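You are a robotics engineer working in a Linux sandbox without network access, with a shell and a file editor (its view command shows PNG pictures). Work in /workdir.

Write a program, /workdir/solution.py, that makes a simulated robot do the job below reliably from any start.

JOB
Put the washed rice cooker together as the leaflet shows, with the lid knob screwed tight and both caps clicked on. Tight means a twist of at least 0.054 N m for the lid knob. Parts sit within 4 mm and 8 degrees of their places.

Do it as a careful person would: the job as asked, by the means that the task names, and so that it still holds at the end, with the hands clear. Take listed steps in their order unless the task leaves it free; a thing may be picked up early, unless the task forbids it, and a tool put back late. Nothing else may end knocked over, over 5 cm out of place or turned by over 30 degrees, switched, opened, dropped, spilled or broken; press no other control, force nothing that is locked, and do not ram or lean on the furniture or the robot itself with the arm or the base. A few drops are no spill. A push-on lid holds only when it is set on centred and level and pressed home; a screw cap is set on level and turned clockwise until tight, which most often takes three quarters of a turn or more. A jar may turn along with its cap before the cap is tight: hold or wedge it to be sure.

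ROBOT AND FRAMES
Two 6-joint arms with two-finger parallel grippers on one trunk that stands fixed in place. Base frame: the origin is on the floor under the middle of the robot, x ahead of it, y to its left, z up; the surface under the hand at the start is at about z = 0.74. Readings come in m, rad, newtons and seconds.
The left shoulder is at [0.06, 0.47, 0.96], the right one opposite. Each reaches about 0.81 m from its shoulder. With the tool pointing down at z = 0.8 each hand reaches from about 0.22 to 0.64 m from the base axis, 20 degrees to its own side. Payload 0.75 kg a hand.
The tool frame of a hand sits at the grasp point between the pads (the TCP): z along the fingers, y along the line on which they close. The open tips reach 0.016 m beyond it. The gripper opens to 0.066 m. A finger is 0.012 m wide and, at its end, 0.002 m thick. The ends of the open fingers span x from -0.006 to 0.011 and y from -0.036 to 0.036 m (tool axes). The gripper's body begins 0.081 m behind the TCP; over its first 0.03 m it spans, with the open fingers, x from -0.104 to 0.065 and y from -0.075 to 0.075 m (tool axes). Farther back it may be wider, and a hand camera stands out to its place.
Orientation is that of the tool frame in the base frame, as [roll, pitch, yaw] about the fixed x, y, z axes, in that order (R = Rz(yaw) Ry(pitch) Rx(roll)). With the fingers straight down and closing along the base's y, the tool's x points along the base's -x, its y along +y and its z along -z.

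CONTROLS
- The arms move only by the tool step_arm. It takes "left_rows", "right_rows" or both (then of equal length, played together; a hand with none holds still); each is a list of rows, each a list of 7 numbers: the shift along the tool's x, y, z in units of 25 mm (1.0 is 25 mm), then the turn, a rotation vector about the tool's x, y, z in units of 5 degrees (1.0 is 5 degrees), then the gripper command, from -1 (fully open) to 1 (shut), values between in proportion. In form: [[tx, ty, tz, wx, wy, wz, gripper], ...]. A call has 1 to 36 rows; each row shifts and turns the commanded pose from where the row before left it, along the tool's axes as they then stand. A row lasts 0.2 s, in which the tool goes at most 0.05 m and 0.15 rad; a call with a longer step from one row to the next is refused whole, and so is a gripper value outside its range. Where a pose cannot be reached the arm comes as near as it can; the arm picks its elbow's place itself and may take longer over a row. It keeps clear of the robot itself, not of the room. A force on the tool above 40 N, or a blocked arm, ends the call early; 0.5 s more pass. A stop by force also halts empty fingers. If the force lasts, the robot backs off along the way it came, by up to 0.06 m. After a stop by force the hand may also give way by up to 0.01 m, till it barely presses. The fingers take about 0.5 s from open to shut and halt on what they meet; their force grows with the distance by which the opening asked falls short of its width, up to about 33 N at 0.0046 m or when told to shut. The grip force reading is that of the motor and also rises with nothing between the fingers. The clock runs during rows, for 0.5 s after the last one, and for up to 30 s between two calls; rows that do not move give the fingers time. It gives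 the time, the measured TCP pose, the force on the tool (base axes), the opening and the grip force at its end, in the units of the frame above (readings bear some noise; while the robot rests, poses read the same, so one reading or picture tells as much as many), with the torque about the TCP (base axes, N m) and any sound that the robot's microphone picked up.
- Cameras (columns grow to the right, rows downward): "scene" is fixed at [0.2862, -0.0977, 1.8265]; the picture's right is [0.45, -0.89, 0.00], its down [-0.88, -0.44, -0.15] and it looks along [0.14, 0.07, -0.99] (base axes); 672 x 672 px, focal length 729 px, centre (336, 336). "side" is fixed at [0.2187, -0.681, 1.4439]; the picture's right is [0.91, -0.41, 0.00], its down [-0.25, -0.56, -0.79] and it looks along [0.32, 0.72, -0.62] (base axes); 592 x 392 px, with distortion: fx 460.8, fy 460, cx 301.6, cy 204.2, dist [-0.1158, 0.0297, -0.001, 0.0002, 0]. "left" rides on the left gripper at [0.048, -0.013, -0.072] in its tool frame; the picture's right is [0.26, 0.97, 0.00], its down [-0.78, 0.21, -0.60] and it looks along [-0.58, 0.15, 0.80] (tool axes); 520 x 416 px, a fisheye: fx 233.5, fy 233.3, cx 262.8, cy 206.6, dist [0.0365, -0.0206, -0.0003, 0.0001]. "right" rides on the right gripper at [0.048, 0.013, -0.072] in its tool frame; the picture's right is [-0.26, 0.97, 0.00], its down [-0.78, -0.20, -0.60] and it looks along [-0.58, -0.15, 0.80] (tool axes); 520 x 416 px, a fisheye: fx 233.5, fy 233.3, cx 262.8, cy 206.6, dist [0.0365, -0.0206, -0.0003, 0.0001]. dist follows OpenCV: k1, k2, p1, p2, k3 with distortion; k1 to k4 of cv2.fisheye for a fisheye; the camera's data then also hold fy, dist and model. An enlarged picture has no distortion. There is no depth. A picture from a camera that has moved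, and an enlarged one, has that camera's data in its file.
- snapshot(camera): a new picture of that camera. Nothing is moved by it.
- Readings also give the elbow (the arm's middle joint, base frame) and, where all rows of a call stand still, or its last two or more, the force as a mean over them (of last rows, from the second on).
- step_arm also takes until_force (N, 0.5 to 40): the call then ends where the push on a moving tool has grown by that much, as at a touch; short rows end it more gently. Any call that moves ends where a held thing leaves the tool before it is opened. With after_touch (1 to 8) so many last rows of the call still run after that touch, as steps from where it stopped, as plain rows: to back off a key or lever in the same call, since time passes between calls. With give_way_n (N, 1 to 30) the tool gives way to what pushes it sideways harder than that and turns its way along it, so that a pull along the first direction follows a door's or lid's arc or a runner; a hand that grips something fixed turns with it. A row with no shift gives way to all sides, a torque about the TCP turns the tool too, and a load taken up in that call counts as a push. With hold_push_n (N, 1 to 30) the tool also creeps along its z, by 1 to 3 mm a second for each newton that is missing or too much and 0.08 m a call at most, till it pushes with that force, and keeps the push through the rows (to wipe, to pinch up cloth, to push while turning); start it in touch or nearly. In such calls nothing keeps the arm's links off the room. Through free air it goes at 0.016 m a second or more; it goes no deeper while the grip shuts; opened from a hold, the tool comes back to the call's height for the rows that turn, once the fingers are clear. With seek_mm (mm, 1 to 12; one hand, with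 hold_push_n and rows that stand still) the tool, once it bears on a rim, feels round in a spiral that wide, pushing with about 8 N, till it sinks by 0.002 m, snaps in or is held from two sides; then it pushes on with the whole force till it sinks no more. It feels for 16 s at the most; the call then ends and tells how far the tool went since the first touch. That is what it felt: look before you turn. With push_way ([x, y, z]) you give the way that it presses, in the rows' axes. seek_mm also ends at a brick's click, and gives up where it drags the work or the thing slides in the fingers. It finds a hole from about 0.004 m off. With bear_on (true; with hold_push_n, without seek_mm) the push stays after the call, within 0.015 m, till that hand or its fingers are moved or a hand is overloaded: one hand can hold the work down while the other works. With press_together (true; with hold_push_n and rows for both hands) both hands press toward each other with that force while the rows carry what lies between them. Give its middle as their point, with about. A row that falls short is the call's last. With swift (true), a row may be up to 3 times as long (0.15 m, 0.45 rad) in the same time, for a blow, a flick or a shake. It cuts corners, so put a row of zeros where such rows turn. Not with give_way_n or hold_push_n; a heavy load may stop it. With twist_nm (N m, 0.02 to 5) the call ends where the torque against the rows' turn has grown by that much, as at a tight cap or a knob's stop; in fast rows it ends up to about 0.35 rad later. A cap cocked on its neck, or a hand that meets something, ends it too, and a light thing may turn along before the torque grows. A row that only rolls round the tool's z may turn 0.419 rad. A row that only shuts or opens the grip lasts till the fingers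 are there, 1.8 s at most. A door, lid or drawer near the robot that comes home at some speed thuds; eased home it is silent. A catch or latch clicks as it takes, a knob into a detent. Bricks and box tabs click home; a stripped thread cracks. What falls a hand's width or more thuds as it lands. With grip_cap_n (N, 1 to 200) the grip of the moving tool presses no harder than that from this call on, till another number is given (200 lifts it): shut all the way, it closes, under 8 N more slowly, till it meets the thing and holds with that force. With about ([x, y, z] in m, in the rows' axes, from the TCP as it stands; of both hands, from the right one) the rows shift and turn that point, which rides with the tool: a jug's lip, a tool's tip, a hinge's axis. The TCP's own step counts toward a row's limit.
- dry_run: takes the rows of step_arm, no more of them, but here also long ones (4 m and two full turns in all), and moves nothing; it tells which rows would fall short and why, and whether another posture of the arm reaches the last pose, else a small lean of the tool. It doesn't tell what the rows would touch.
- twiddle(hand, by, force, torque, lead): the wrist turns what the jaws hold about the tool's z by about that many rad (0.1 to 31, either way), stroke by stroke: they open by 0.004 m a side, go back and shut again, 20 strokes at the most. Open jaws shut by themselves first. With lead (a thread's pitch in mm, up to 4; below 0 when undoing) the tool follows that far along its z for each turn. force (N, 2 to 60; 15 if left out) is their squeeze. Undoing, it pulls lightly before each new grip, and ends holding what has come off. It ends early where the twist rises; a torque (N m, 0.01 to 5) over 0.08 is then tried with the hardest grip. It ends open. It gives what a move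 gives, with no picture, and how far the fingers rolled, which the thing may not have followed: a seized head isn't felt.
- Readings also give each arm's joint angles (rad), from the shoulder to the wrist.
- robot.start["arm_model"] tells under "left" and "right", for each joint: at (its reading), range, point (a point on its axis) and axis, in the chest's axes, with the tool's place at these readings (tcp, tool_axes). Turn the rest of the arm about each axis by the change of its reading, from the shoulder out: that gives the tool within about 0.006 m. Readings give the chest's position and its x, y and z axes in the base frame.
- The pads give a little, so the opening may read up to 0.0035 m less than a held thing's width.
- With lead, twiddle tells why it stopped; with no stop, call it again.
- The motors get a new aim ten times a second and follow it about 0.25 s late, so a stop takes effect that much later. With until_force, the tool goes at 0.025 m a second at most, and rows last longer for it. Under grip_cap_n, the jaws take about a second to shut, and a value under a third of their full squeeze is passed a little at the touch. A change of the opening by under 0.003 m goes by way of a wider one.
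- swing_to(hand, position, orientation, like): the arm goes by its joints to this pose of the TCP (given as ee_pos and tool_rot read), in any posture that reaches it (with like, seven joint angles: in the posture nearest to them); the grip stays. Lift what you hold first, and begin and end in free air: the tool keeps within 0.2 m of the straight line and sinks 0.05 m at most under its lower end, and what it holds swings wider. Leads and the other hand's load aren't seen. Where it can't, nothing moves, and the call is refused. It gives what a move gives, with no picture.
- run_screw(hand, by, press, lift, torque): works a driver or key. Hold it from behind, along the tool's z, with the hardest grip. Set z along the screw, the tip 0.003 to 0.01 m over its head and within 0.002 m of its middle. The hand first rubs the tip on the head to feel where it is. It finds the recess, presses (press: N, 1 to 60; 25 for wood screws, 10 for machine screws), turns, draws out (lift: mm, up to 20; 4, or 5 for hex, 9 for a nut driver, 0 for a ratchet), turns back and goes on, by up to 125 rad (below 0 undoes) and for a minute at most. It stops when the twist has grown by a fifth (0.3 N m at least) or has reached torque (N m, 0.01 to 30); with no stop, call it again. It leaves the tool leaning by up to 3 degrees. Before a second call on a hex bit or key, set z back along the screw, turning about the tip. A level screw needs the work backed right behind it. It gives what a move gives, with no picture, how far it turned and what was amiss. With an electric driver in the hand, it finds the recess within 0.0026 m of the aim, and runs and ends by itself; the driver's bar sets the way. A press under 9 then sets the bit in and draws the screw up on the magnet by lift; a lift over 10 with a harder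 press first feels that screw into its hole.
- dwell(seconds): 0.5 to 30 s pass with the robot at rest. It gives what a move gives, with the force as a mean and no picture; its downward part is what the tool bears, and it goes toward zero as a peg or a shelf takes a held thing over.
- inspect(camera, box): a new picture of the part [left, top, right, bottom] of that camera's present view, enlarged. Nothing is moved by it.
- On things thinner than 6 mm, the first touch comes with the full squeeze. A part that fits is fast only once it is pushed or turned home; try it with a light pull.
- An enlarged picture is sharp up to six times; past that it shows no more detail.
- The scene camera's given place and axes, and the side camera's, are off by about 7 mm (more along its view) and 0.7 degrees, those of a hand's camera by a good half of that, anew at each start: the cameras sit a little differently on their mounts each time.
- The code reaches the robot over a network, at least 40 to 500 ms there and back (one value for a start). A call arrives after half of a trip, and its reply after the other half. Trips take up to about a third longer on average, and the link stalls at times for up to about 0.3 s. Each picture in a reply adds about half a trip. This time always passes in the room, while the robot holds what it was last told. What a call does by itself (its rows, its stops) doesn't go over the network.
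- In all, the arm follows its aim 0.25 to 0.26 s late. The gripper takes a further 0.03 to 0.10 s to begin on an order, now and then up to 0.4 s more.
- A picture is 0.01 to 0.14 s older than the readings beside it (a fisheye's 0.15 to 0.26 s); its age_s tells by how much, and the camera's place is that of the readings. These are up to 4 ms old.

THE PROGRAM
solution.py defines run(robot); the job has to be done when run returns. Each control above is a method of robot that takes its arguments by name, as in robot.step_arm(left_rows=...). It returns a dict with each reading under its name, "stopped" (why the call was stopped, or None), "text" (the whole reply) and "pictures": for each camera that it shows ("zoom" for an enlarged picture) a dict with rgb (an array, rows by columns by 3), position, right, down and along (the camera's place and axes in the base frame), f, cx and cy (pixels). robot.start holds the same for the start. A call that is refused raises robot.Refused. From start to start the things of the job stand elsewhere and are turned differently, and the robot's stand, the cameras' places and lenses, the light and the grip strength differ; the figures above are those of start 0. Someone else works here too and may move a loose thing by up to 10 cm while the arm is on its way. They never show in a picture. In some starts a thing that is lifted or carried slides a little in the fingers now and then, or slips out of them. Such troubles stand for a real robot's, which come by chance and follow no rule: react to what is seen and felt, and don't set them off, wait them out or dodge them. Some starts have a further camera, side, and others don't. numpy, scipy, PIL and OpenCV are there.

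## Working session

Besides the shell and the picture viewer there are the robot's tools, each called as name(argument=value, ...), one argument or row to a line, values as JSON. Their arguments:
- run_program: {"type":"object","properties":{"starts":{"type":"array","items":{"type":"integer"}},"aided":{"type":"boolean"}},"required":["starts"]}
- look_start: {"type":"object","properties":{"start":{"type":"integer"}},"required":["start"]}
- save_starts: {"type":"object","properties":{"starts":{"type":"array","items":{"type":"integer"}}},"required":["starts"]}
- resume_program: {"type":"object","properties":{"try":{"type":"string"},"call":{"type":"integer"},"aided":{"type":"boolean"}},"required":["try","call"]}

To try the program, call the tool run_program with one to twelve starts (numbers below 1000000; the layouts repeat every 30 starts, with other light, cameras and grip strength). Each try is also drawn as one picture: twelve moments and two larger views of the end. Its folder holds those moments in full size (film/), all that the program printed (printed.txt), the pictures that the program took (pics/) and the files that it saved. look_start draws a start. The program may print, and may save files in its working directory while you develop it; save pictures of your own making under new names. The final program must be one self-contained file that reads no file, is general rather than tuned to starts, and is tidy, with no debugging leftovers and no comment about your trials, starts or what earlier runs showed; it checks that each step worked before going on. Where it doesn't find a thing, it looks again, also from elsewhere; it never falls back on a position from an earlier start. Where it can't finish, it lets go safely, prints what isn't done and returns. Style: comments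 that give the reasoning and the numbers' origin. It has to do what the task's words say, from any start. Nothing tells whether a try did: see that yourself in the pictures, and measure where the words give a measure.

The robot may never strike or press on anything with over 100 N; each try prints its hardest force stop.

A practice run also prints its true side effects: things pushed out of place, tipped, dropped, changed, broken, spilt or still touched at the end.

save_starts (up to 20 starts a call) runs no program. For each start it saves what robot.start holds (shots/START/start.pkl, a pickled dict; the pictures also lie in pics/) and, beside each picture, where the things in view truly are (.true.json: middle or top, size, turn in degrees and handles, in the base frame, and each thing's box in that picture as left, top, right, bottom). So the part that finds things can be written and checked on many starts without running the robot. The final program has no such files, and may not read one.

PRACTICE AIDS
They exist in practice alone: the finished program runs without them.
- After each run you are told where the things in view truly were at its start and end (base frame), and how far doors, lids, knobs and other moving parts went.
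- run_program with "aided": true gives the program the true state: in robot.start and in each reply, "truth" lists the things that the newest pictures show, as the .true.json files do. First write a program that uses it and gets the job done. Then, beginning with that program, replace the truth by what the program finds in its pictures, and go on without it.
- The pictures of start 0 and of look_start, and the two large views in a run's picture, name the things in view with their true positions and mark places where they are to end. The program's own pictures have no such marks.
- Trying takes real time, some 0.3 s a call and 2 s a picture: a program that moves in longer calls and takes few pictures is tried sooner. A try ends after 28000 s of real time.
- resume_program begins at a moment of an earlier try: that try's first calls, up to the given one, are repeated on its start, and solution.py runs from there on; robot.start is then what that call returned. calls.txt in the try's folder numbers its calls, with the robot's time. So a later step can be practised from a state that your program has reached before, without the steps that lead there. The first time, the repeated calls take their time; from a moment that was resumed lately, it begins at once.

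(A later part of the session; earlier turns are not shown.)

run_program(
  starts=[381,379,368,360,361,362,363,364,365,366,367,369],
)

```text
start 381: the program ran to its end; ended at 1512 s after 875 calls; force stops 0; side effects: none; picture: runs/067_start381/film.png
truly, at the start (base frame, m): inner pot middle [0.636, 0.329, 0.789], turned -90.0 degrees; steam basket middle [0.469, 0.329, 0.768], turned -90.0 degrees; cooker lid middle [0.626, -0.075, 0.769], turned -4.0 degrees; drip cup middle [0.441, 0.163, 0.769], turned 42.0 degrees; paddle holder middle [0.398, -0.145, 0.771], turned 180.0 degrees; rice paddle middle [0.456, -0.172, 0.824], turned -90.0 degrees; lid knob middle [0.418, 0.23, 0.761], turned -174.0 degrees; vent cap middle [0.517, -0.025, 0.757], turned 84.0 degrees; switch cap middle [0.39, -0.048, 0.757], turned -114.0 degrees; tamari flask middle [0.416, -0.305, 0.756], turned -87.0 degrees; mirin flask middle [0.491, -0.305, 0.756], turned -94.0 degrees; starch packet middle [0.571, -0.303, 0.758], turned -85.0 degrees; walnut board middle [0.551, 0.104, 0.761], turned -90.0 degrees; rice cooker middle [0.601, 0.115, 0.802], turned -90.0 degrees; sesame tin middle [0.656, -0.26, 0.759], turned -82.0 degrees; brown carton left bottom flap middle [0.436, -0.475, 0.748], turned to 0.0 degrees (shut 90.0, open 0.0)
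truly, at the end (base frame, m): inner pot middle [0.617, 0.102, 0.834], turned -147.0 degrees; steam basket middle [0.615, 0.102, 0.867], turned 176.0 degrees; cooker lid middle [0.615, 0.104, 0.889], turned -92.0 degrees; drip cup middle [0.617, 0.205, 0.819], turned 89.0 degrees; paddle holder middle [0.613, 0.007, 0.821], turned -91.0 degrees; rice paddle middle [0.611, 0.002, 0.876], turned -91.0 degrees; lid knob middle [0.615, 0.104, 0.908], turned 89.0 degrees; vent cap middle [0.653, 0.103, 0.9], turned -5.0 degrees; switch cap middle [0.518, 0.106, 0.801], turned -92.0 degrees; brown carton left bottom flap middle [0.436, -0.475, 0.748], turned to 0.0 degrees (shut 90.0, open 0.0); brown carton front bottom flap middle [0.432, -0.505, 0.742], turned to 0.0 degrees (shut 90.0, open 0.0); tamari flask middle [0.416, -0.305, 0.756], turned -87.0 degrees; brown carton left wall middle [0.516, -0.475, 0.748], turned to 2.0 degrees (shut 90.0, open 0.0); dinner tray middle [0.494, 0.584, 0.749], turned -90.0 degrees; brown carton back bottom flap middle [0.432, -0.645, 0.751], turned to 0.0 degrees (shut 90.0, open 0.0); brown carton middle [0.516, -0.505, 0.742], turned -90.0 degrees
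truly, parts that move: brown carton left bottom flap turns from 90 (shut) to 0 (open) degrees: 0 at the start, 0 to 0 on the way, 0 at the end; brown carton front bottom flap turns from 90 (shut) to 0 (open) degrees: 0 at the start, 0 to 0 on the way, 0 at the end; brown carton left wall turns from 90 (shut) to 0 (open) degrees: 2 at the start, 2 to 2 on the way, 2 at the end; brown carton back bottom flap turns from 90 (shut) to 0 (open) degrees: 0 at the start, 0 to 0 on the way, 0 at the end; brown carton left top flap turns from 90 (shut) to 0 (open) degrees: 0 at the start, 0 to 0 on the way, 0 at the end
lid knob: the lid knob is not where it should be.
The rice cooker is put together.

start 379: the program ran to its end; ended at 1361 s after 815 calls; force stops 0; side effects: none; picture: runs/067_start379/film.png
truly, at the start (base frame, m): inner pot middle [0.636, 0.279, 0.789], turned -90.0 degrees; steam basket middle [0.469, 0.279, 0.768], turned -90.0 degrees; cooker lid middle [0.636, -0.176, 0.769], turned -90.0 degrees; drip cup middle [0.453, 0.166, 0.769], turned -168.0 degrees; paddle holder middle [0.531, -0.148, 0.771], turned 159.0 degrees; rice paddle middle [0.456, -0.222, 0.824], turned -90.0 degrees; lid knob middle [0.363, -0.112, 0.751], turned -158.0 degrees; vent cap middle [0.462, 0.099, 0.757], turned -2.0 degrees; switch cap middle [0.441, -0.075, 0.757], turned 64.0 degrees; tamari flask middle [0.416, -0.355, 0.756], turned -87.0 degrees; mirin flask middle [0.491, -0.355, 0.756], turned -94.0 degrees; walnut board middle [0.551, 0.054, 0.761], turned -90.0 degrees; rice cooker middle [0.601, 0.065, 0.802], turned -90.0 degrees; starch packet middle [0.571, -0.353, 0.758], turned -85.0 degrees; sesame tin middle [0.656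, -0.31, 0.759], turned -82.0 degrees; brown carton left bottom flap middle [0.436, -0.525, 0.748], turned to 0.0 degrees (shut 90.0, open 0.0)
truly, at the end (base frame, m): inner pot middle [0.617, 0.053, 0.834], turned -90.0 degrees; steam basket middle [0.616, 0.054, 0.867], turned -41.0 degrees; cooker lid middle [0.617, 0.053, 0.889], turned -92.0 degrees; drip cup middle [0.617, 0.154, 0.819], turned -91.0 degrees; paddle holder middle [0.614, -0.044, 0.821], turned -92.0 degrees; rice paddle middle [0.615, -0.05, 0.876], turned -92.0 degrees; lid knob middle [0.617, 0.053, 0.908], turned -174.0 degrees; vent cap middle [0.655, 0.052, 0.9], turned -49.0 degrees; switch cap middle [0.519, 0.055, 0.801], turned 87.0 degrees; tamari flask middle [0.416, -0.355, 0.756], turned -87.0 degrees; brown carton left bottom flap middle [0.436, -0.525, 0.748], turned to 0.0 degrees (shut 90.0, open 0.0); brown carton front bottom flap middle [0.432, -0.555, 0.742], turned to 0.0 degrees (shut 90.0, open 0.0); dinner tray middle [0.494, 0.534, 0.749], turned -90.0 degrees; mirin flask middle [0.491, -0.355, 0.756], turned -94.0 degrees; brown carton left wall middle [0.516, -0.525, 0.748], turned to 2.0 degrees (shut 90.0, open 0.0); brown carton middle [0.516, -0.555, 0.742], turned -90.0 degrees
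truly, parts that move: brown carton left bottom flap turns from 90 (shut) to 0 (open) degrees: 0 at the start, 0 to 0 on the way, 0 at the end; brown carton front bottom flap turns from 90 (shut) to 0 (open) degrees: 0 at the start, 0 to 0 on the way, 0 at the end; brown carton left wall turns from 90 (shut) to 0 (open) degrees: 2 at the start, 2 to 2 on the way, 2 at the end; brown carton left top flap turns from 90 (shut) to 0 (open) degrees: 0 at the start, 0 to 0 on the way, 0 at the end
The rice cooker is put together.

start 368: the program ran to its end; ended at 1485 s after 834 calls; force stops 0; side effects: none; picture: runs/067_start368/film.png
truly, at the start (base frame, m): inner pot middle [0.636, 0.229, 0.789], turned -90.0 degrees; steam basket middle [0.469, 0.229, 0.768], turned -90.0 degrees; cooker lid middle [0.671, -0.208, 0.769], turned -159.0 degrees; drip cup middle [0.416, -0.067, 0.769], turned -52.0 degrees; paddle holder middle [0.493, -0.196, 0.771], turned -173.0 degrees; rice paddle middle [0.456, -0.272, 0.824], turned -90.0 degrees; lid knob middle [0.367, 0.076, 0.751], turned 141.0 degrees; vent cap middle [0.458, 0.031, 0.757], turned 0.0 degrees; switch cap middle [0.545, -0.136, 0.757], turned -95.0 degrees; walnut board middle [0.551, 0.004, 0.761], turned -90.0 degrees; rice cooker middle [0.601, 0.015, 0.802], turned -90.0 degrees; tamari flask middle [0.416, -0.405, 0.756], turned -87.0 degrees
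truly, at the end (base frame, m): inner pot middle [0.618, 0.002, 0.834], turned -159.0 degrees; steam basket middle [0.617, 0.004, 0.867], turned 151.0 degrees; cooker lid middle [0.616, 0.003, 0.889], turned -94.0 degrees; drip cup middle [0.616, 0.104, 0.819], turned -91.0 degrees; paddle holder middle [0.616, -0.093, 0.821], turned -90.0 degrees; rice paddle middle [0.615, -0.099, 0.876], turned 90.0 degrees; lid knob middle [0.616, 0.003, 0.908], turned 77.0 degrees; vent cap middle [0.654, 0.001, 0.901], turned -124.0 degrees; switch cap middle [0.519, 0.004, 0.803], turned -93.0 degrees; tamari flask middle [0.416, -0.405, 0.756], turned -87.0 degrees; dinner tray middle [0.494, 0.484, 0.749], turned -90.0 degrees; brown carton left bottom flap middle [0.436, -0.575, 0.748], turned to 0.0 degrees (shut 90.0, open 0.0); mirin flask middle [0.491, -0.405, 0.756], turned -94.0 degrees; brown carton front bottom flap middle [0.432, -0.605, 0.742], turned to 0.0 degrees (shut 90.0, open 0.0); brown carton left wall middle [0.516, -0.575, 0.748], turned to 2.0 degrees (shut 90.0, open 0.0); starch packet middle [0.571, -0.403, 0.758], turned -85.0 degrees
truly, parts that move: brown carton left bottom flap turns from 90 (shut) to 0 (open) degrees: 0 at the start, 0 to 0 on the way, 0 at the end; brown carton front bottom flap turns from 90 (shut) to 0 (open) degrees: 0 at the start, 0 to 0 on the way, 0 at the end; brown carton left wall turns from 90 (shut) to 0 (open) degrees: 2 at the start, 2 to 2 on the way, 2 at the end; brown carton left top flap turns from 90 (shut) to 0 (open) degrees: 0 at the start, 0 to 0 on the way, 0 at the end
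The rice cooker is put together.

start 360: the program ran to its end; ended at 1680 s after 937 calls; force stops 0; side effects: none; picture: runs/067_start360/film.png
truly, at the start (base frame, m): inner pot middle [0.536, 0.279, 0.789], turned -90.0 degrees; steam basket middle [0.369, 0.279, 0.768], turned -90.0 degrees; cooker lid middle [0.623, -0.178, 0.768], turned 93.0 degrees; drip cup middle [0.352, 0.161, 0.769], turned 37.0 degrees; paddle holder middle [0.337, -0.057, 0.771], turned 12.0 degrees; rice paddle middle [0.356, -0.222, 0.824], turned -90.0 degrees; lid knob middle [0.262, 0.022, 0.755], turned 96.0 degrees; vent cap middle [0.406, -0.237, 0.757], turned -154.0 degrees; switch cap middle [0.265, 0.226, 0.748], turned -109.0 degrees; rice cooker middle [0.501, 0.065, 0.802], turned -90.0 degrees; walnut board middle [0.451, 0.054, 0.761], turned -90.0 degrees; tamari flask middle [0.316, -0.355, 0.756], turned -87.0 degrees; mirin flask middle [0.391, -0.355, 0.756], turned -94.0 degrees
truly, at the end (base frame, m): inner pot middle [0.517, 0.055, 0.834], turned -48.0 degrees; steam basket middle [0.516, 0.055, 0.867], turned -47.0 degrees; cooker lid middle [0.517, 0.054, 0.889], turned -92.0 degrees; drip cup middle [0.516, 0.155, 0.819], turned -90.0 degrees; paddle holder middle [0.515, -0.043, 0.821], turned -91.0 degrees; rice paddle middle [0.514, -0.049, 0.876], turned -90.0 degrees; lid knob middle [0.517, 0.054, 0.908], turned -136.0 degrees; vent cap middle [0.555, 0.053, 0.9], turned -142.0 degrees; switch cap middle [0.419, 0.054, 0.801], turned -93.0 degrees; tamari flask middle [0.316, -0.355, 0.756], turned -87.0 degrees; brown carton left bottom flap middle [0.336, -0.525, 0.748], turned to 0.0 degrees (shut 90.0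, open 0.0); dinner tray middle [0.394, 0.534, 0.749], turned -90.0 degrees; mirin flask middle [0.391, -0.355, 0.756], turned -94.0 degrees; brown carton front bottom flap middle [0.332, -0.555, 0.742], turned to 0.0 degrees (shut 90.0, open 0.0); brown carton left wall middle [0.416, -0.525, 0.748], turned to 2.0 degrees (shut 90.0, open 0.0); brown carton middle [0.416, -0.555, 0.742], turned -90.0 degrees
truly, parts that move: brown carton left bottom flap turns from 90 (shut) to 0 (open) degrees: 0 at the start, 0 to 0 on the way, 0 at the end; brown carton front bottom flap turns from 90 (shut) to 0 (open) degrees: 0 at the start, 0 to 0 on the way, 0 at the end; brown carton left wall turns from 90 (shut) to 0 (open) degrees: 2 at the start, 2 to 2 on the way, 2 at the end
lid knob: the arm fell short.
lid knob: the arm fell short.
The rice cooker is put together.

start 361: the program ran to its end; ended at 1495 s after 749 calls; force stops 0; side effects: none; picture: runs/067_start361/film.png
truly, at the start (base frame, m): inner pot middle [0.586, 0.279, 0.789], turned -90.0 degrees; steam basket middle [0.367, 0.26, 0.768], turned 88.0 degrees; cooker lid middle [0.619, -0.143, 0.769], turned -80.0 degrees; drip cup middle [0.35, 0.136, 0.769], turned 101.0 degrees; paddle holder middle [0.499, -0.248, 0.771], turned 86.0 degrees; rice paddle middle [0.406, -0.222, 0.824], turned -90.0 degrees; lid knob middle [0.324, -0.206, 0.756], turned -74.0 degrees; vent cap middle [0.506, -0.089, 0.757], turned -121.0 degrees; switch cap middle [0.33, 0.081, 0.754], turned 55.0 degrees; brown carton back bottom flap middle [0.382, -0.695, 0.751], turned to 0.0 degrees (shut 90.0, open 0.0); brown carton back wall middle [0.466, -0.695, 0.751], turned to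 178.0 degrees (shut 90.0, open 0.0); walnut board middle [0.501, 0.054, 0.761], turned -90.0 degrees; brown carton front bottom flap middle [0.382, -0.555, 0.742], turned to 0.0 degrees (shut 90.0, open 0.0); rice cooker middle [0.551, 0.065, 0.802], turned -90.0 degrees; brown carton left bottom flap middle [0.386, -0.525, 0.748], turned to 0.0 degrees (shut 90.0, open 0.0); brown carton back top flap middle [0.55, -0.695, 0.751], turned to 0.0 degrees (shut 90.0, open 0.0)
truly, at the end (base frame, m): inner pot middle [0.569, 0.053, 0.834], turned -103.0 degrees; steam basket middle [0.567, 0.053, 0.867], turned 92.0 degrees; cooker lid middle [0.568, 0.053, 0.889], turned -92.0 degrees; drip cup middle [0.568, 0.155, 0.819], turned 90.0 degrees; paddle holder middle [0.567, -0.043, 0.821], turned -91.0 degrees; rice paddle middle [0.567, -0.048, 0.876], turned 88.0 degrees; lid knob middle [0.568, 0.053, 0.908], turned 95.0 degrees; vent cap middle [0.606, 0.052, 0.9], turned -32.0 degrees; switch cap middle [0.47, 0.054, 0.801], turned -91.0 degrees; brown carton left bottom flap middle [0.386, -0.525, 0.748], turned to 0.0 degrees (shut 90.0, open 0.0); brown carton front bottom flap middle [0.382, -0.555, 0.742], turned to 0.0 degrees (shut 90.0, open 0.0); dinner tray middle [0.444, 0.534, 0.749], turned -90.0 degrees; brown carton back bottom flap middle [0.382, -0.695, 0.751], turned to 0.0 degrees (shut 90.0, open 0.0); brown carton left wall middle [0.466, -0.525, 0.748], turned to 2.0 degrees (shut 90.0, open 0.0); brown carton middle [0.466, -0.555, 0.742], turned -90.0 degrees; brown carton back wall middle [0.466, -0.695, 0.751], turned to 178.0 degrees (shut 90.0, open 0.0)
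truly, parts that move: brown carton back bottom flap turns from 90 (shut) to 0 (open) degrees: 0 at the start, 0 to 0 on the way, 0 at the end; brown carton back wall turns from 90 (shut) to 0 (open) degrees: 178 at the start, 178 to 178 on the way, 178 at the end; brown carton front bottom flap turns from 90 (shut) to 0 (open) degrees: 0 at the start, 0 to 0 on the way, 0 at the end; brown carton left bottom flap turns from 90 (shut) to 0 (open) degrees: 0 at the start, 0 to 0 on the way, 0 at the end; brown carton back top flap turns from 90 (shut) to 0 (open) degrees: 0 at the start, 0 to 0 on the way, 0 at the end; brown carton left wall turns from 90 (shut) to 0 (open) degrees: 2 at the start, 2 to 2 on the way, 2 at the end
The rice cooker is put together.

start 362: the program ran to its end; ended at 1296 s after 700 calls; force stops 0; side effects: none; picture: runs/067_start362/film.png
truly, at the start (base frame, m): inner pot middle [0.586, 0.279, 0.789], turned -90.0 degrees; steam basket middle [0.419, 0.279, 0.768], turned -90.0 degrees; cooker lid middle [0.542, -0.163, 0.769], turned -35.0 degrees; drip cup middle [0.413, -0.013, 0.769], turned -124.0 degrees; paddle holder middle [0.392, -0.063, 0.771], turned -93.0 degrees; rice paddle middle [0.406, -0.222, 0.824], turned -90.0 degrees; lid knob middle [0.324, -0.158, 0.757], turned 102.0 degrees; vent cap middle [0.414, -0.189, 0.757], turned -32.0 degrees; switch cap middle [0.356, 0.08, 0.757], turned 114.0 degrees; rice cooker middle [0.551, 0.065, 0.802], turned -90.0 degrees; walnut board middle [0.501, 0.054, 0.761], turned -90.0 degrees; tamari flask middle [0.366, -0.355, 0.756], turned -87.0 degrees; mirin flask middle [0.441, -0.355, 0.756], turned -94.0 degrees
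truly, at the end (base frame, m): inner pot middle [0.569, 0.054, 0.834], turned -70.0 degrees; steam basket middle [0.567, 0.054, 0.867], turned -81.0 degrees; cooker lid middle [0.567, 0.053, 0.889], turned -89.0 degrees; drip cup middle [0.566, 0.154, 0.819], turned -90.0 degrees; paddle holder middle [0.566, -0.043, 0.821], turned -91.0 degrees; rice paddle middle [0.564, -0.047, 0.876], turned 89.0 degrees; lid knob middle [0.567, 0.053, 0.908], turned 166.0 degrees; vent cap middle [0.605, 0.053, 0.9], turned 150.0 degrees; switch cap middle [0.47, 0.054, 0.801], turned 91.0 degrees; tamari flask middle [0.366, -0.355, 0.756], turned -87.0 degrees; brown carton left bottom flap middle [0.386, -0.525, 0.748], turned to 0.0 degrees (shut 90.0, open 0.0); brown carton front bottom flap middle [0.382, -0.555, 0.742], turned to 0.0 degrees (shut 90.0, open 0.0); dinner tray middle [0.444, 0.534, 0.749], turned -90.0 degrees; mirin flask middle [0.441, -0.355, 0.756], turned -94.0 degrees; brown carton left wall middle [0.466, -0.525, 0.748], turned to 2.0 degrees (shut 90.0, open 0.0); brown carton middle [0.466, -0.555, 0.742], turned -90.0 degrees
truly, parts that move: brown carton left bottom flap turns from 90 (shut) to 0 (open) degrees: 0 at the start, 0 to 0 on the way, 0 at the end; brown carton front bottom flap turns from 90 (shut) to 0 (open) degrees: 0 at the start, 0 to 0 on the way, 0 at the end; brown carton left wall turns from 90 (shut) to 0 (open) degrees: 2 at the start, 2 to 2 on the way, 2 at the end
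drip cup: the drip cup is not where it should be.
The rice cooker is put together.

start 363: the program ran to its end; ended at 1388 s after 670 calls; force stops 0; side effects: none; picture: runs/067_start363/film.png
truly, at the start (base frame, m): inner pot middle [0.536, 0.329, 0.789], turned -90.0 degrees; steam basket middle [0.369, 0.329, 0.768], turned -90.0 degrees; cooker lid middle [0.626, -0.132, 0.768], turned -76.0 degrees; drip cup middle [0.316, 0.218, 0.769], turned 30.0 degrees; paddle holder middle [0.316, -0.081, 0.771], turned 144.0 degrees; rice paddle middle [0.356, -0.172, 0.824], turned -90.0 degrees; lid knob middle [0.289, 0.129, 0.761], turned 174.0 degrees; vent cap middle [0.314, 0.028, 0.757], turned 35.0 degrees; switch cap middle [0.509, -0.08, 0.757], turned -120.0 degrees; rice cooker middle [0.501, 0.115, 0.802], turned -90.0 degrees; walnut board middle [0.451, 0.104, 0.761], turned -90.0 degrees; tamari flask middle [0.316, -0.305, 0.756], turned -87.0 degrees; white cruet middle [0.666, 0.319, 0.778], turned -50.0 degrees; green teacup middle [0.674, 0.239, 0.773], turned -90.0 degrees; mirin flask middle [0.391, -0.305, 0.756], turned -94.0 degrees; yellow shaker middle [0.661, 0.389, 0.766], turned -90.0 degrees
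truly, at the end (base frame, m): inner pot middle [0.518, 0.102, 0.834], turned -66.0 degrees; steam basket middle [0.516, 0.103, 0.867], turned -52.0 degrees; cooker lid middle [0.516, 0.103, 0.889], turned -90.0 degrees; drip cup middle [0.516, 0.204, 0.819], turned -91.0 degrees; paddle holder middle [0.516, 0.007, 0.821], turned -92.0 degrees; rice paddle middle [0.517, 0.002, 0.876], turned -92.0 degrees; lid knob middle [0.516, 0.103, 0.908], turned -120.0 degrees; vent cap middle [0.554, 0.103, 0.9], turned 138.0 degrees; switch cap middle [0.419, 0.104, 0.801], turned -91.0 degrees; brown carton left bottom flap middle [0.336, -0.475, 0.748], turned to 0.0 degrees (shut 90.0, open 0.0); brown carton front bottom flap middle [0.332, -0.505, 0.742], turned to 0.0 degrees (shut 90.0, open 0.0); brown carton left wall middle [0.416, -0.475, 0.748], turned to 2.0 degrees (shut 90.0, open 0.0); tamari flask middle [0.316, -0.305, 0.756], turned -87.0 degrees; brown carton middle [0.416, -0.505, 0.742], turned -90.0 degrees; dinner tray middle [0.394, 0.584, 0.749], turned -90.0 degrees; mirin flask middle [0.391, -0.305, 0.756], turned -94.0 degrees
truly, parts that move: brown carton left bottom flap turns from 90 (shut) to 0 (open) degrees: 0 at the start, 0 to 0 on the way, 0 at the end; brown carton front bottom flap turns from 90 (shut) to 0 (open) degrees: 0 at the start, 0 to 0 on the way, 0 at the end; brown carton left wall turns from 90 (shut) to 0 (open) degrees: 2 at the start, 2 to 2 on the way, 2 at the end; brown carton left top flap turns from 90 (shut) to 0 (open) degrees: 0 at the start, 0 to 0 on the way, 0 at the end; brown carton front top flap turns from 90 (shut) to 0 (open) degrees: 0 at the start, 0 to 0 on the way, 0 at the end
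The rice cooker is put together.

start 364: the program ran to its end; ended at 1051 s after 671 calls; force stops 0; side effects: none; picture: runs/067_start364/film.png
truly, at the start (base frame, m): inner pot middle [0.536, 0.229, 0.789], turned -90.0 degrees; steam basket middle [0.369, 0.229, 0.768], turned -90.0 degrees; cooker lid middle [0.583, -0.185, 0.769], turned -91.0 degrees; drip cup middle [0.313, -0.045, 0.769], turned 96.0 degrees; paddle holder middle [0.292, 0.008, 0.771], turned -106.0 degrees; rice paddle middle [0.356, -0.272, 0.824], turned -90.0 degrees; lid knob middle [0.352, -0.201, 0.761], turned 173.0 degrees; vent cap middle [0.354, -0.003, 0.757], turned -92.0 degrees; switch cap middle [0.458, -0.149, 0.757], turned 161.0 degrees; rice cooker middle [0.501, 0.015, 0.802], turned -90.0 degrees; walnut board middle [0.451, 0.004, 0.761], turned -90.0 degrees; tamari flask middle [0.316, -0.405, 0.756], turned -87.0 degrees; mirin flask middle [0.391, -0.405, 0.756], turned -94.0 degrees; starch packet middle [0.471, -0.403, 0.758], turned -85.0 degrees; sesame tin middle [0.556, -0.36, 0.759], turned -82.0 degrees; green teacup middle [0.674, 0.139, 0.773], turned -90.0 degrees
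truly, at the end (base frame, m): inner pot middle [0.517, 0.005, 0.834], turned 131.0 degrees; steam basket middle [0.517, 0.006, 0.867], turned 156.0 degrees; cooker lid middle [0.517, 0.005, 0.889], turned -90.0 degrees; drip cup middle [0.516, 0.104, 0.819], turned 89.0 degrees; paddle holder middle [0.516, -0.093, 0.821], turned -90.0 degrees; rice paddle middle [0.517, -0.099, 0.876], turned -91.0 degrees; lid knob middle [0.517, 0.005, 0.908], turned -114.0 degrees; vent cap middle [0.555, 0.005, 0.9], turned 120.0 degrees; switch cap middle [0.419, 0.004, 0.801], turned 90.0 degrees; tamari flask middle [0.316, -0.405, 0.756], turned -87.0 degrees; mirin flask middle [0.391, -0.405, 0.756], turned -94.0 degrees; dinner tray middle [0.394, 0.484, 0.749], turned -90.0 degrees; brown carton left bottom flap middle [0.336, -0.575, 0.748], turned to 0.0 degrees (shut 90.0, open 0.0); starch packet middle [0.471, -0.403, 0.758], turned -85.0 degrees; brown carton front bottom flap middle [0.332, -0.605, 0.742], turned to 0.0 degrees (shut 90.0, open 0.0); brown carton left wall middle [0.416, -0.575, 0.748], turned to 2.0 degrees (shut 90.0, open 0.0)
truly, parts that move: brown carton left bottom flap turns from 90 (shut) to 0 (open) degrees: 0 at the start, 0 to 0 on the way, 0 at the end; brown carton front bottom flap turns from 90 (shut) to 0 (open) degrees: 0 at the start, 0 to 0 on the way, 0 at the end; brown carton left wall turns from 90 (shut) to 0 (open) degrees: 2 at the start, 2 to 2 on the way, 2 at the end
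vent cap: the vent cap is not where it should be.
The rice cooker is put together.

start 365: the program ran to its end; ended at 1464 s after 857 calls; force stops 0; side effects: none; picture: runs/067_start365/film.png
truly, at the start (base frame, m): inner pot middle [0.536, 0.229, 0.789], turned -90.0 degrees; steam basket middle [0.349, 0.238, 0.768], turned 83.0 degrees; cooker lid middle [0.611, -0.213, 0.769], turned 69.0 degrees; drip cup middle [0.34, -0.144, 0.769], turned -106.0 degrees; paddle holder middle [0.418, -0.139, 0.771], turned 81.0 degrees; rice paddle middle [0.356, -0.272, 0.824], turned -90.0 degrees; lid knob middle [0.272, -0.151, 0.756], turned 53.0 degrees; vent cap middle [0.268, -0.261, 0.747], turned -168.0 degrees; switch cap middle [0.379, 0.008, 0.757], turned -88.0 degrees; rice cooker middle [0.501, 0.015, 0.802], turned -90.0 degrees; walnut board middle [0.451, 0.004, 0.761], turned -90.0 degrees; tamari flask middle [0.316, -0.405, 0.756], turned -87.0 degrees; mirin flask middle [0.391, -0.405, 0.756], turned -94.0 degrees; white cruet middle [0.666, 0.219, 0.778], turned -50.0 degrees; green teacup middle [0.674, 0.139, 0.773], turned -90.0 degrees; dinner tray middle [0.394, 0.484, 0.749], turned -90.0 degrees
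truly, at the end (base frame, m): inner pot middle [0.516, 0.006, 0.834], turned 162.0 degrees; steam basket middle [0.517, 0.005, 0.867], turned 74.0 degrees; cooker lid middle [0.517, 0.004, 0.889], turned -86.0 degrees; drip cup middle [0.512, 0.106, 0.819], turned -88.0 degrees; paddle holder middle [0.518, -0.091, 0.821], turned -86.0 degrees; rice paddle middle [0.521, -0.095, 0.876], turned -87.0 degrees; lid knob middle [0.517, 0.004, 0.908], turned -62.0 degrees; vent cap middle [0.556, 0.006, 0.901], turned 46.0 degrees; switch cap middle [0.418, 0.003, 0.803], turned -89.0 degrees; tamari flask middle [0.316, -0.405, 0.756], turned -87.0 degrees; dinner tray middle [0.394, 0.484, 0.749], turned -90.0 degrees; mirin flask middle [0.391, -0.405, 0.756], turned -94.0 degrees; brown carton left bottom flap middle [0.336, -0.575, 0.748], turned to 0.0 degrees (shut 90.0, open 0.0); starch packet middle [0.471, -0.403, 0.758], turned -85.0 degrees; brown carton front bottom flap middle [0.332, -0.605, 0.742], turned to 0.0 degrees (shut 90.0, open 0.0); brown carton left wall middle [0.416, -0.575, 0.748], turned to 2.0 degrees (shut 90.0, open 0.0)
truly, parts that move: brown carton left bottom flap turns from 90 (shut) to 0 (open) degrees: 0 at the start, 0 to 0 on the way, 0 at the end; brown carton front bottom flap turns from 90 (shut) to 0 (open) degrees: 0 at the start, 0 to 0 on the way, 0 at the end; brown carton left wall turns from 90 (shut) to 0 (open) degrees: 2 at the start, 2 to 2 on the way, 2 at the end
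steam basket: the steam basket is not where it should be.
lid: stopped in row 30 (right hand): the held thing left the tool; the commanded pose is now the measured one.
The rice cooker is put together.

start 366: the program ran to its end; ended at 1176 s after 653 calls; force stops 0; side effects: none; picture: runs/067_start366/film.png
truly, at the start (base frame, m): inner pot middle [0.536, 0.329, 0.789], turned -90.0 degrees; steam basket middle [0.324, 0.322, 0.768], turned -76.0 degrees; cooker lid middle [0.506, -0.135, 0.769], turned 16.0 degrees; drip cup middle [0.352, 0.147, 0.769], turned 101.0 degrees; paddle holder middle [0.298, -0.108, 0.771], turned 116.0 degrees; rice paddle middle [0.356, -0.172, 0.824], turned -90.0 degrees; lid knob middle [0.36, 0.007, 0.761], turned 96.0 degrees; vent cap middle [0.343, 0.213, 0.757], turned 143.0 degrees; switch cap middle [0.375, -0.113, 0.757], turned 72.0 degrees; tamari flask middle [0.316, -0.305, 0.756], turned -87.0 degrees; mirin flask middle [0.391, -0.305, 0.756], turned -94.0 degrees; rice cooker middle [0.501, 0.115, 0.802], turned -90.0 degrees; walnut board middle [0.451, 0.104, 0.761], turned -90.0 degrees; starch packet middle [0.471, -0.303, 0.758], turned -85.0 degrees; sesame tin middle [0.556, -0.26, 0.759], turned -82.0 degrees; ginger tin middle [0.561, -0.34, 0.76], turned -102.0 degrees
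truly, at the end (base frame, m): inner pot middle [0.518, 0.103, 0.834], turned -61.0 degrees; steam basket middle [0.517, 0.105, 0.867], turned -150.0 degrees; cooker lid middle [0.515, 0.104, 0.889], turned -88.0 degrees; drip cup middle [0.516, 0.205, 0.819], turned 90.0 degrees; paddle holder middle [0.516, 0.007, 0.821], turned -90.0 degrees; rice paddle middle [0.515, 0.001, 0.876], turned -90.0 degrees; lid knob middle [0.515, 0.104, 0.908], turned 114.0 degrees; vent cap middle [0.553, 0.106, 0.9], turned 132.0 degrees; switch cap middle [0.419, 0.104, 0.801], turned -93.0 degrees; brown carton left bottom flap middle [0.336, -0.475, 0.748], turned to 0.0 degrees (shut 90.0, open 0.0); brown carton front bottom flap middle [0.332, -0.505, 0.742], turned to 0.0 degrees (shut 90.0, open 0.0); brown carton left wall middle [0.416, -0.475, 0.748], turned to 2.0 degrees (shut 90.0, open 0.0); tamari flask middle [0.316, -0.305, 0.756], turned -87.0 degrees; brown carton middle [0.416, -0.505, 0.742], turned -90.0 degrees; dinner tray middle [0.394, 0.584, 0.749], turned -90.0 degrees; mirin flask middle [0.391, -0.305, 0.756], turned -94.0 degrees
truly, parts that move: brown carton left bottom flap turns from 90 (shut) to 0 (open) degrees: 0 at the start, 0 to 0 on the way, 0 at the end; brown carton front bottom flap turns from 90 (shut) to 0 (open) degrees: 0 at the start, 0 to 0 on the way, 0 at the end; brown carton left wall turns from 90 (shut) to 0 (open) degrees: 2 at the start, 2 to 2 on the way, 2 at the end; brown carton left top flap turns from 90 (shut) to 0 (open) degrees: 0 at the start, 0 to 0 on the way, 0 at the end; brown carton front top flap turns from 90 (shut) to 0 (open) degrees: 0 at the start, 0 to 0 on the way, 0 at the end
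The rice cooker is put together.

start 367: the program ran to its end; ended at 1503 s after 790 calls; force stops 0; side effects: none; picture: runs/067_start367/film.png
truly, at the start (base frame, m): inner pot middle [0.586, 0.279, 0.789], turned -90.0 degrees; steam basket middle [0.419, 0.279, 0.768], turned -90.0 degrees; cooker lid middle [0.619, -0.172, 0.769], turned 134.0 degrees; drip cup middle [0.337, 0.144, 0.769], turned -97.0 degrees; paddle holder middle [0.484, -0.102, 0.771], turned -167.0 degrees; rice paddle middle [0.406, -0.222, 0.824], turned -90.0 degrees; lid knob middle [0.327, -0.082, 0.757], turned 173.0 degrees; vent cap middle [0.324, -0.239, 0.747], turned 110.0 degrees; switch cap middle [0.359, 0.049, 0.757], turned -51.0 degrees; tamari flask middle [0.366, -0.355, 0.756], turned -87.0 degrees; mirin flask middle [0.441, -0.355, 0.756], turned -94.0 degrees; starch packet middle [0.521, -0.353, 0.758], turned -85.0 degrees; rice cooker middle [0.551, 0.065, 0.802], turned -90.0 degrees; walnut board middle [0.501, 0.054, 0.761], turned -90.0 degrees; sesame tin middle [0.606, -0.31, 0.759], turned -82.0 degrees; ginger tin middle [0.611, -0.39, 0.76], turned -102.0 degrees
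truly, at the end (base frame, m): inner pot middle [0.568, 0.054, 0.834], turned -106.0 degrees; steam basket middle [0.567, 0.055, 0.867], turned -73.0 degrees; cooker lid middle [0.567, 0.053, 0.889], turned -87.0 degrees; drip cup middle [0.568, 0.154, 0.819], turned -90.0 degrees; paddle holder middle [0.566, -0.043, 0.821], turned -93.0 degrees; rice paddle middle [0.566, -0.049, 0.876], turned -94.0 degrees; lid knob middle [0.567, 0.053, 0.908], turned -92.0 degrees; vent cap middle [0.606, 0.056, 0.901], turned -99.0 degrees; switch cap middle [0.47, 0.054, 0.801], turned 88.0 degrees; tamari flask middle [0.366, -0.355, 0.756], turned -87.0 degrees; brown carton left bottom flap middle [0.386, -0.525, 0.748], turned to 0.0 degrees (shut 90.0, open 0.0); brown carton front bottom flap middle [0.382, -0.555, 0.742], turned to 0.0 degrees (shut 90.0, open 0.0); mirin flask middle [0.441, -0.355, 0.756], turned -94.0 degrees; dinner tray middle [0.444, 0.534, 0.749], turned -90.0 degrees; brown carton left wall middle [0.466, -0.525, 0.748], turned to 2.0 degrees (shut 90.0, open 0.0); brown carton middle [0.466, -0.555, 0.742], turned -90.0 degrees
truly, parts that move: brown carton left bottom flap turns from 90 (shut) to 0 (open) degrees: 0 at the start, 0 to 0 on the way, 0 at the end; brown carton front bottom flap turns from 90 (shut) to 0 (open) degrees: 0 at the start, 0 to 0 on the way, 0 at the end; brown carton left wall turns from 90 (shut) to 0 (open) degrees: 2 at the start, 2 to 2 on the way, 2 at the end
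The rice cooker is put together.

start 369: the program ran to its end; ended at 1316 s after 832 calls; force stops 0; side effects: none; picture: runs/067_start369/film.png
truly, at the start (base frame, m): inner pot middle [0.597, 0.29, 0.789], turned -179.0 degrees; steam basket middle [0.419, 0.279, 0.768], turned -90.0 degrees; cooker lid middle [0.662, -0.161, 0.769], turned 89.0 degrees; drip cup middle [0.338, 0.049, 0.769], turned -48.0 degrees; paddle holder middle [0.521, -0.291, 0.754], turned 63.0 degrees; rice paddle middle [0.406, -0.222, 0.824], turned -90.0 degrees; lid knob middle [0.381, 0.13, 0.761], turned 33.0 degrees; vent cap middle [0.31, 0.172, 0.747], turned 177.0 degrees; switch cap middle [0.462, -0.203, 0.757], turned 79.0 degrees; rice cooker middle [0.551, 0.065, 0.802], turned -90.0 degrees; walnut board middle [0.501, 0.054, 0.761], turned -90.0 degrees; tamari flask middle [0.366, -0.355, 0.756], turned -87.0 degrees; mirin flask middle [0.441, -0.355, 0.756], turned -94.0 degrees; starch packet middle [0.521, -0.353, 0.758], turned -85.0 degrees; sesame tin middle [0.606, -0.31, 0.759], turned -82.0 degrees
truly, at the end (base frame, m): inner pot middle [0.567, 0.054, 0.834], turned 173.0 degrees; steam basket middle [0.566, 0.055, 0.867], turned 152.0 degrees; cooker lid middle [0.567, 0.055, 0.889], turned -90.0 degrees; drip cup middle [0.564, 0.156, 0.819], turned -90.0 degrees; paddle holder middle [0.567, -0.042, 0.821], turned -91.0 degrees; rice paddle middle [0.568, -0.048, 0.876], turned -91.0 degrees; lid knob middle [0.567, 0.055, 0.908], turned -11.0 degrees; vent cap middle [0.605, 0.056, 0.9], turned 148.0 degrees; switch cap middle [0.469, 0.053, 0.801], turned 91.0 degrees; tamari flask middle [0.366, -0.355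, 0.756], turned -87.0 degrees; brown carton left bottom flap middle [0.386, -0.525, 0.748], turned to 0.0 degrees (shut 90.0, open 0.0); brown carton front bottom flap middle [0.382, -0.555, 0.742], turned to 0.0 degrees (shut 90.0, open 0.0); mirin flask middle [0.441, -0.355, 0.756], turned -94.0 degrees; dinner tray middle [0.444, 0.534, 0.749], turned -90.0 degrees; brown carton left wall middle [0.466, -0.525, 0.748], turned to 2.0 degrees (shut 90.0, open 0.0); brown carton middle [0.466, -0.555, 0.742], turned -90.0 degrees
truly, parts that move: brown carton left bottom flap turns from 90 (shut) to 0 (open) degrees: 0 at the start, 0 to 0 on the way, 0 at the end; brown carton front bottom flap turns from 90 (shut) to 0 (open) degrees: 0 at the start, 0 to 0 on the way, 0 at the end; brown carton left wall turns from 90 (shut) to 0 (open) degrees: 2 at the start, 2 to 2 on the way, 2 at the end; brown carton left top flap turns from 90 (shut) to 0 (open) degrees: 0 at the start, 0 to 0 on the way, 0 at the end; brown carton front top flap turns from 90 (shut) to 0 (open) degrees: 0 at the start, 0 to 0 on the way, 0 at the end
The rice cooker is put together.
```

```bash
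cd /workdir && cmp solution.py bak/solution_066.py && echo same && wc solution.py && awk 'length>120' solution.py | wc -l && ls runs | grep 067 && ls runs/067_start365 && grep -n -i -E "open\(|np\.load|pickle|imwrite|truth|start [0-9]|trial|debug" solution.py | head -20
```

```text
same
  2318  16610 123757 solution.py
0
067_start360
067_start361
067_start362
067_start363
067_start364
067_start365
067_start366
067_start367
067_start368
067_start369
067_start379
067_start381
calls.txt
film
film.png
pics
printed.txt
solution.py
```

```bash
cd /workdir && for d in runs/067_start*; do echo "== $d"; cat $d/printed.txt | cut -c1-220 | head -60; done
```

```text
== runs/067_start360
lid knob: the arm fell short.
lid knob: the arm fell short.
The rice cooker is put together.
== runs/067_start361
The rice cooker is put together.
== runs/067_start362
drip cup: the drip cup is not where it should be.
The rice cooker is put together.
== runs/067_start363
The rice cooker is put together.
== runs/067_start364
vent cap: the vent cap is not where it should be.
The rice cooker is put together.
== runs/067_start365
steam basket: the steam basket is not where it should be.
lid: stopped in row 30 (right hand): the held thing left the tool; the commanded pose is now the measured one.
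The rice cooker is put together.
== runs/067_start366
The rice cooker is put together.
== runs/067_start367
The rice cooker is put together.
== runs/067_start368
The rice cooker is put together.
== runs/067_start369
The rice cooker is put together.
== runs/067_start379
The rice cooker is put together.
== runs/067_start381
lid knob: the lid knob is not where it should be.
The rice cooker is put together.
```

View /workdir/runs/067_start365/film.png

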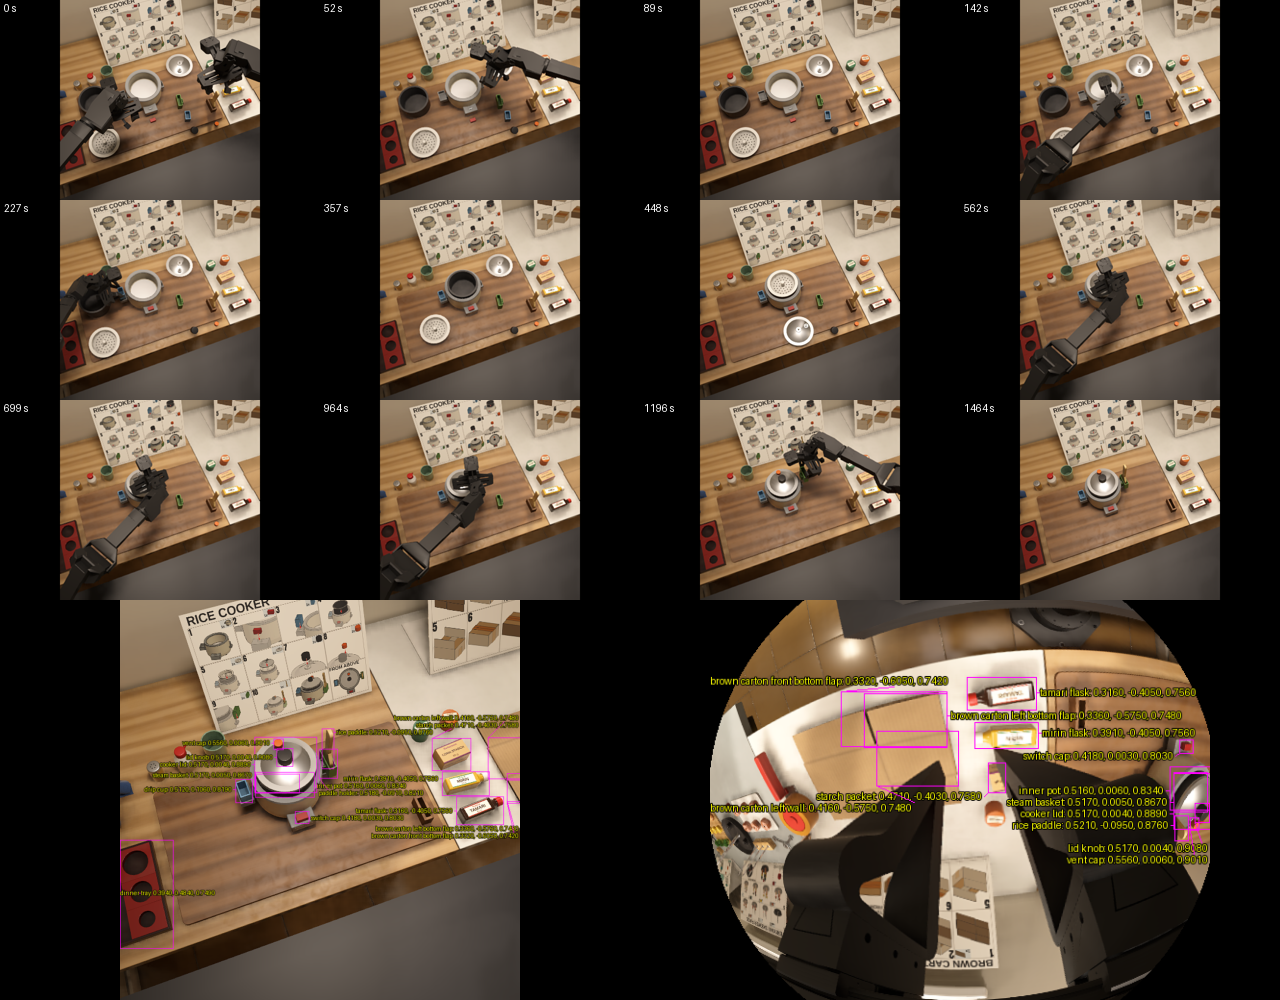

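View /workdir/runs/067_start379/film.png

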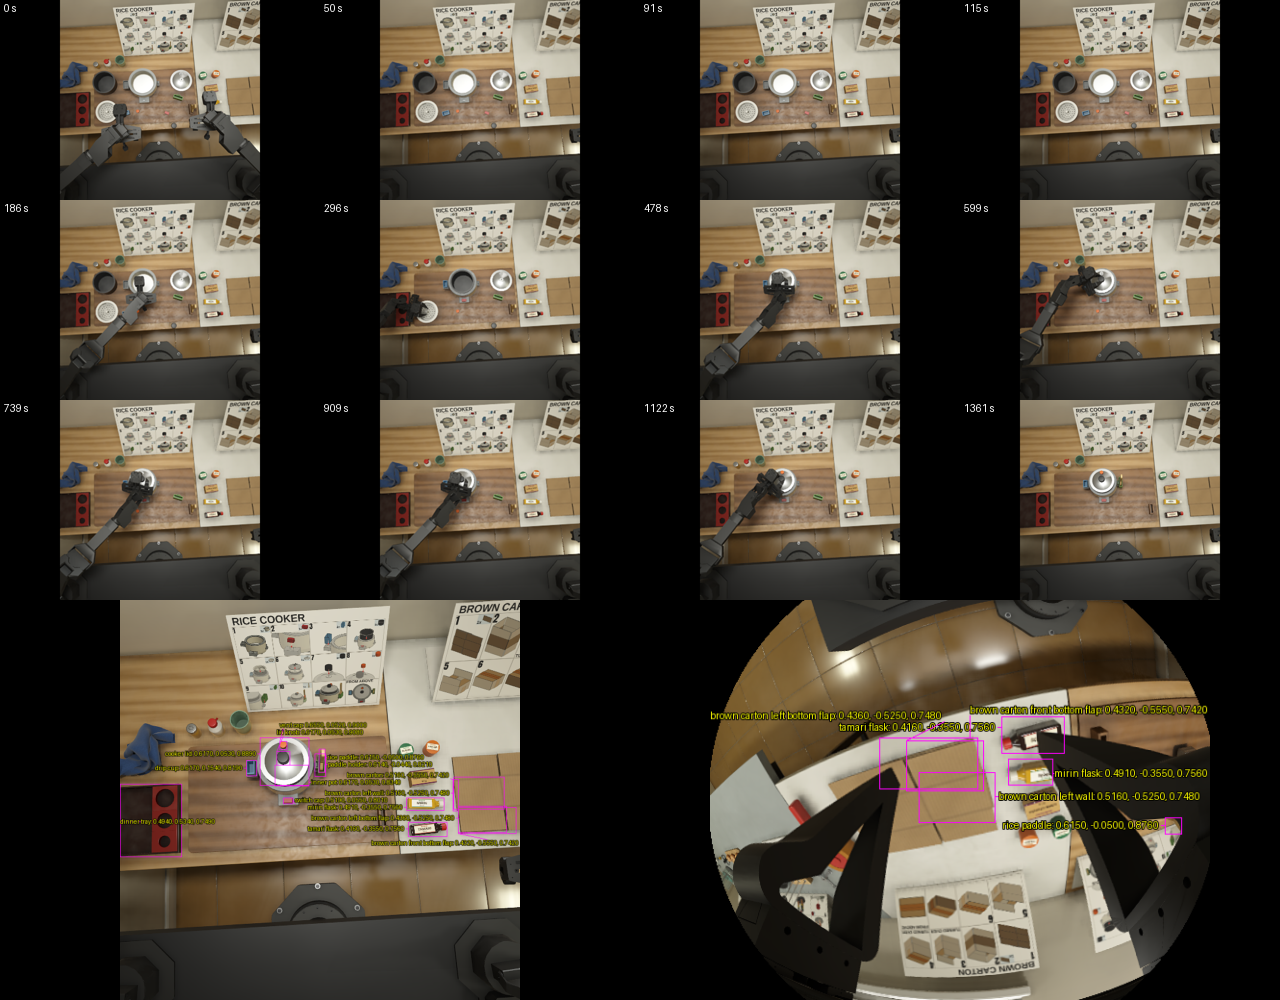

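```bash
cd /workdir && for n in 381 379 368 360 361 362 363 364 365 366 367 369; do echo -n "$n: "; ls -d runs/*start$n* shots/$n 2>/dev/null | tr '\n' ' '; echo; done; for d in runs/067_start*; do cmp -s $d/solution.py solution.py || echo "differs $d"; done; python3 -c "import ast;ast.parse(open('solution.py').read());print('parses')"; grep -n -E "^(import|from) " solution.py
```

```text
381: runs/067_start381 
379: runs/067_start379 
368: runs/067_start368 
360: runs/067_start360 
361: runs/067_start361 
362: runs/067_start362 
363: runs/067_start363 
364: runs/067_start364 
365: runs/067_start365 
366: runs/067_start366 
367: runs/067_start367 
369: runs/067_start369 
parses
8:import collections
9:import contextlib
10:import copy
11:import itertools
13:import cv2
14:import numpy as np
15:from scipy.optimize import least_squares
16:from scipy.spatial import ConvexHull
17:from scipy.spatial.transform import Rotation
```

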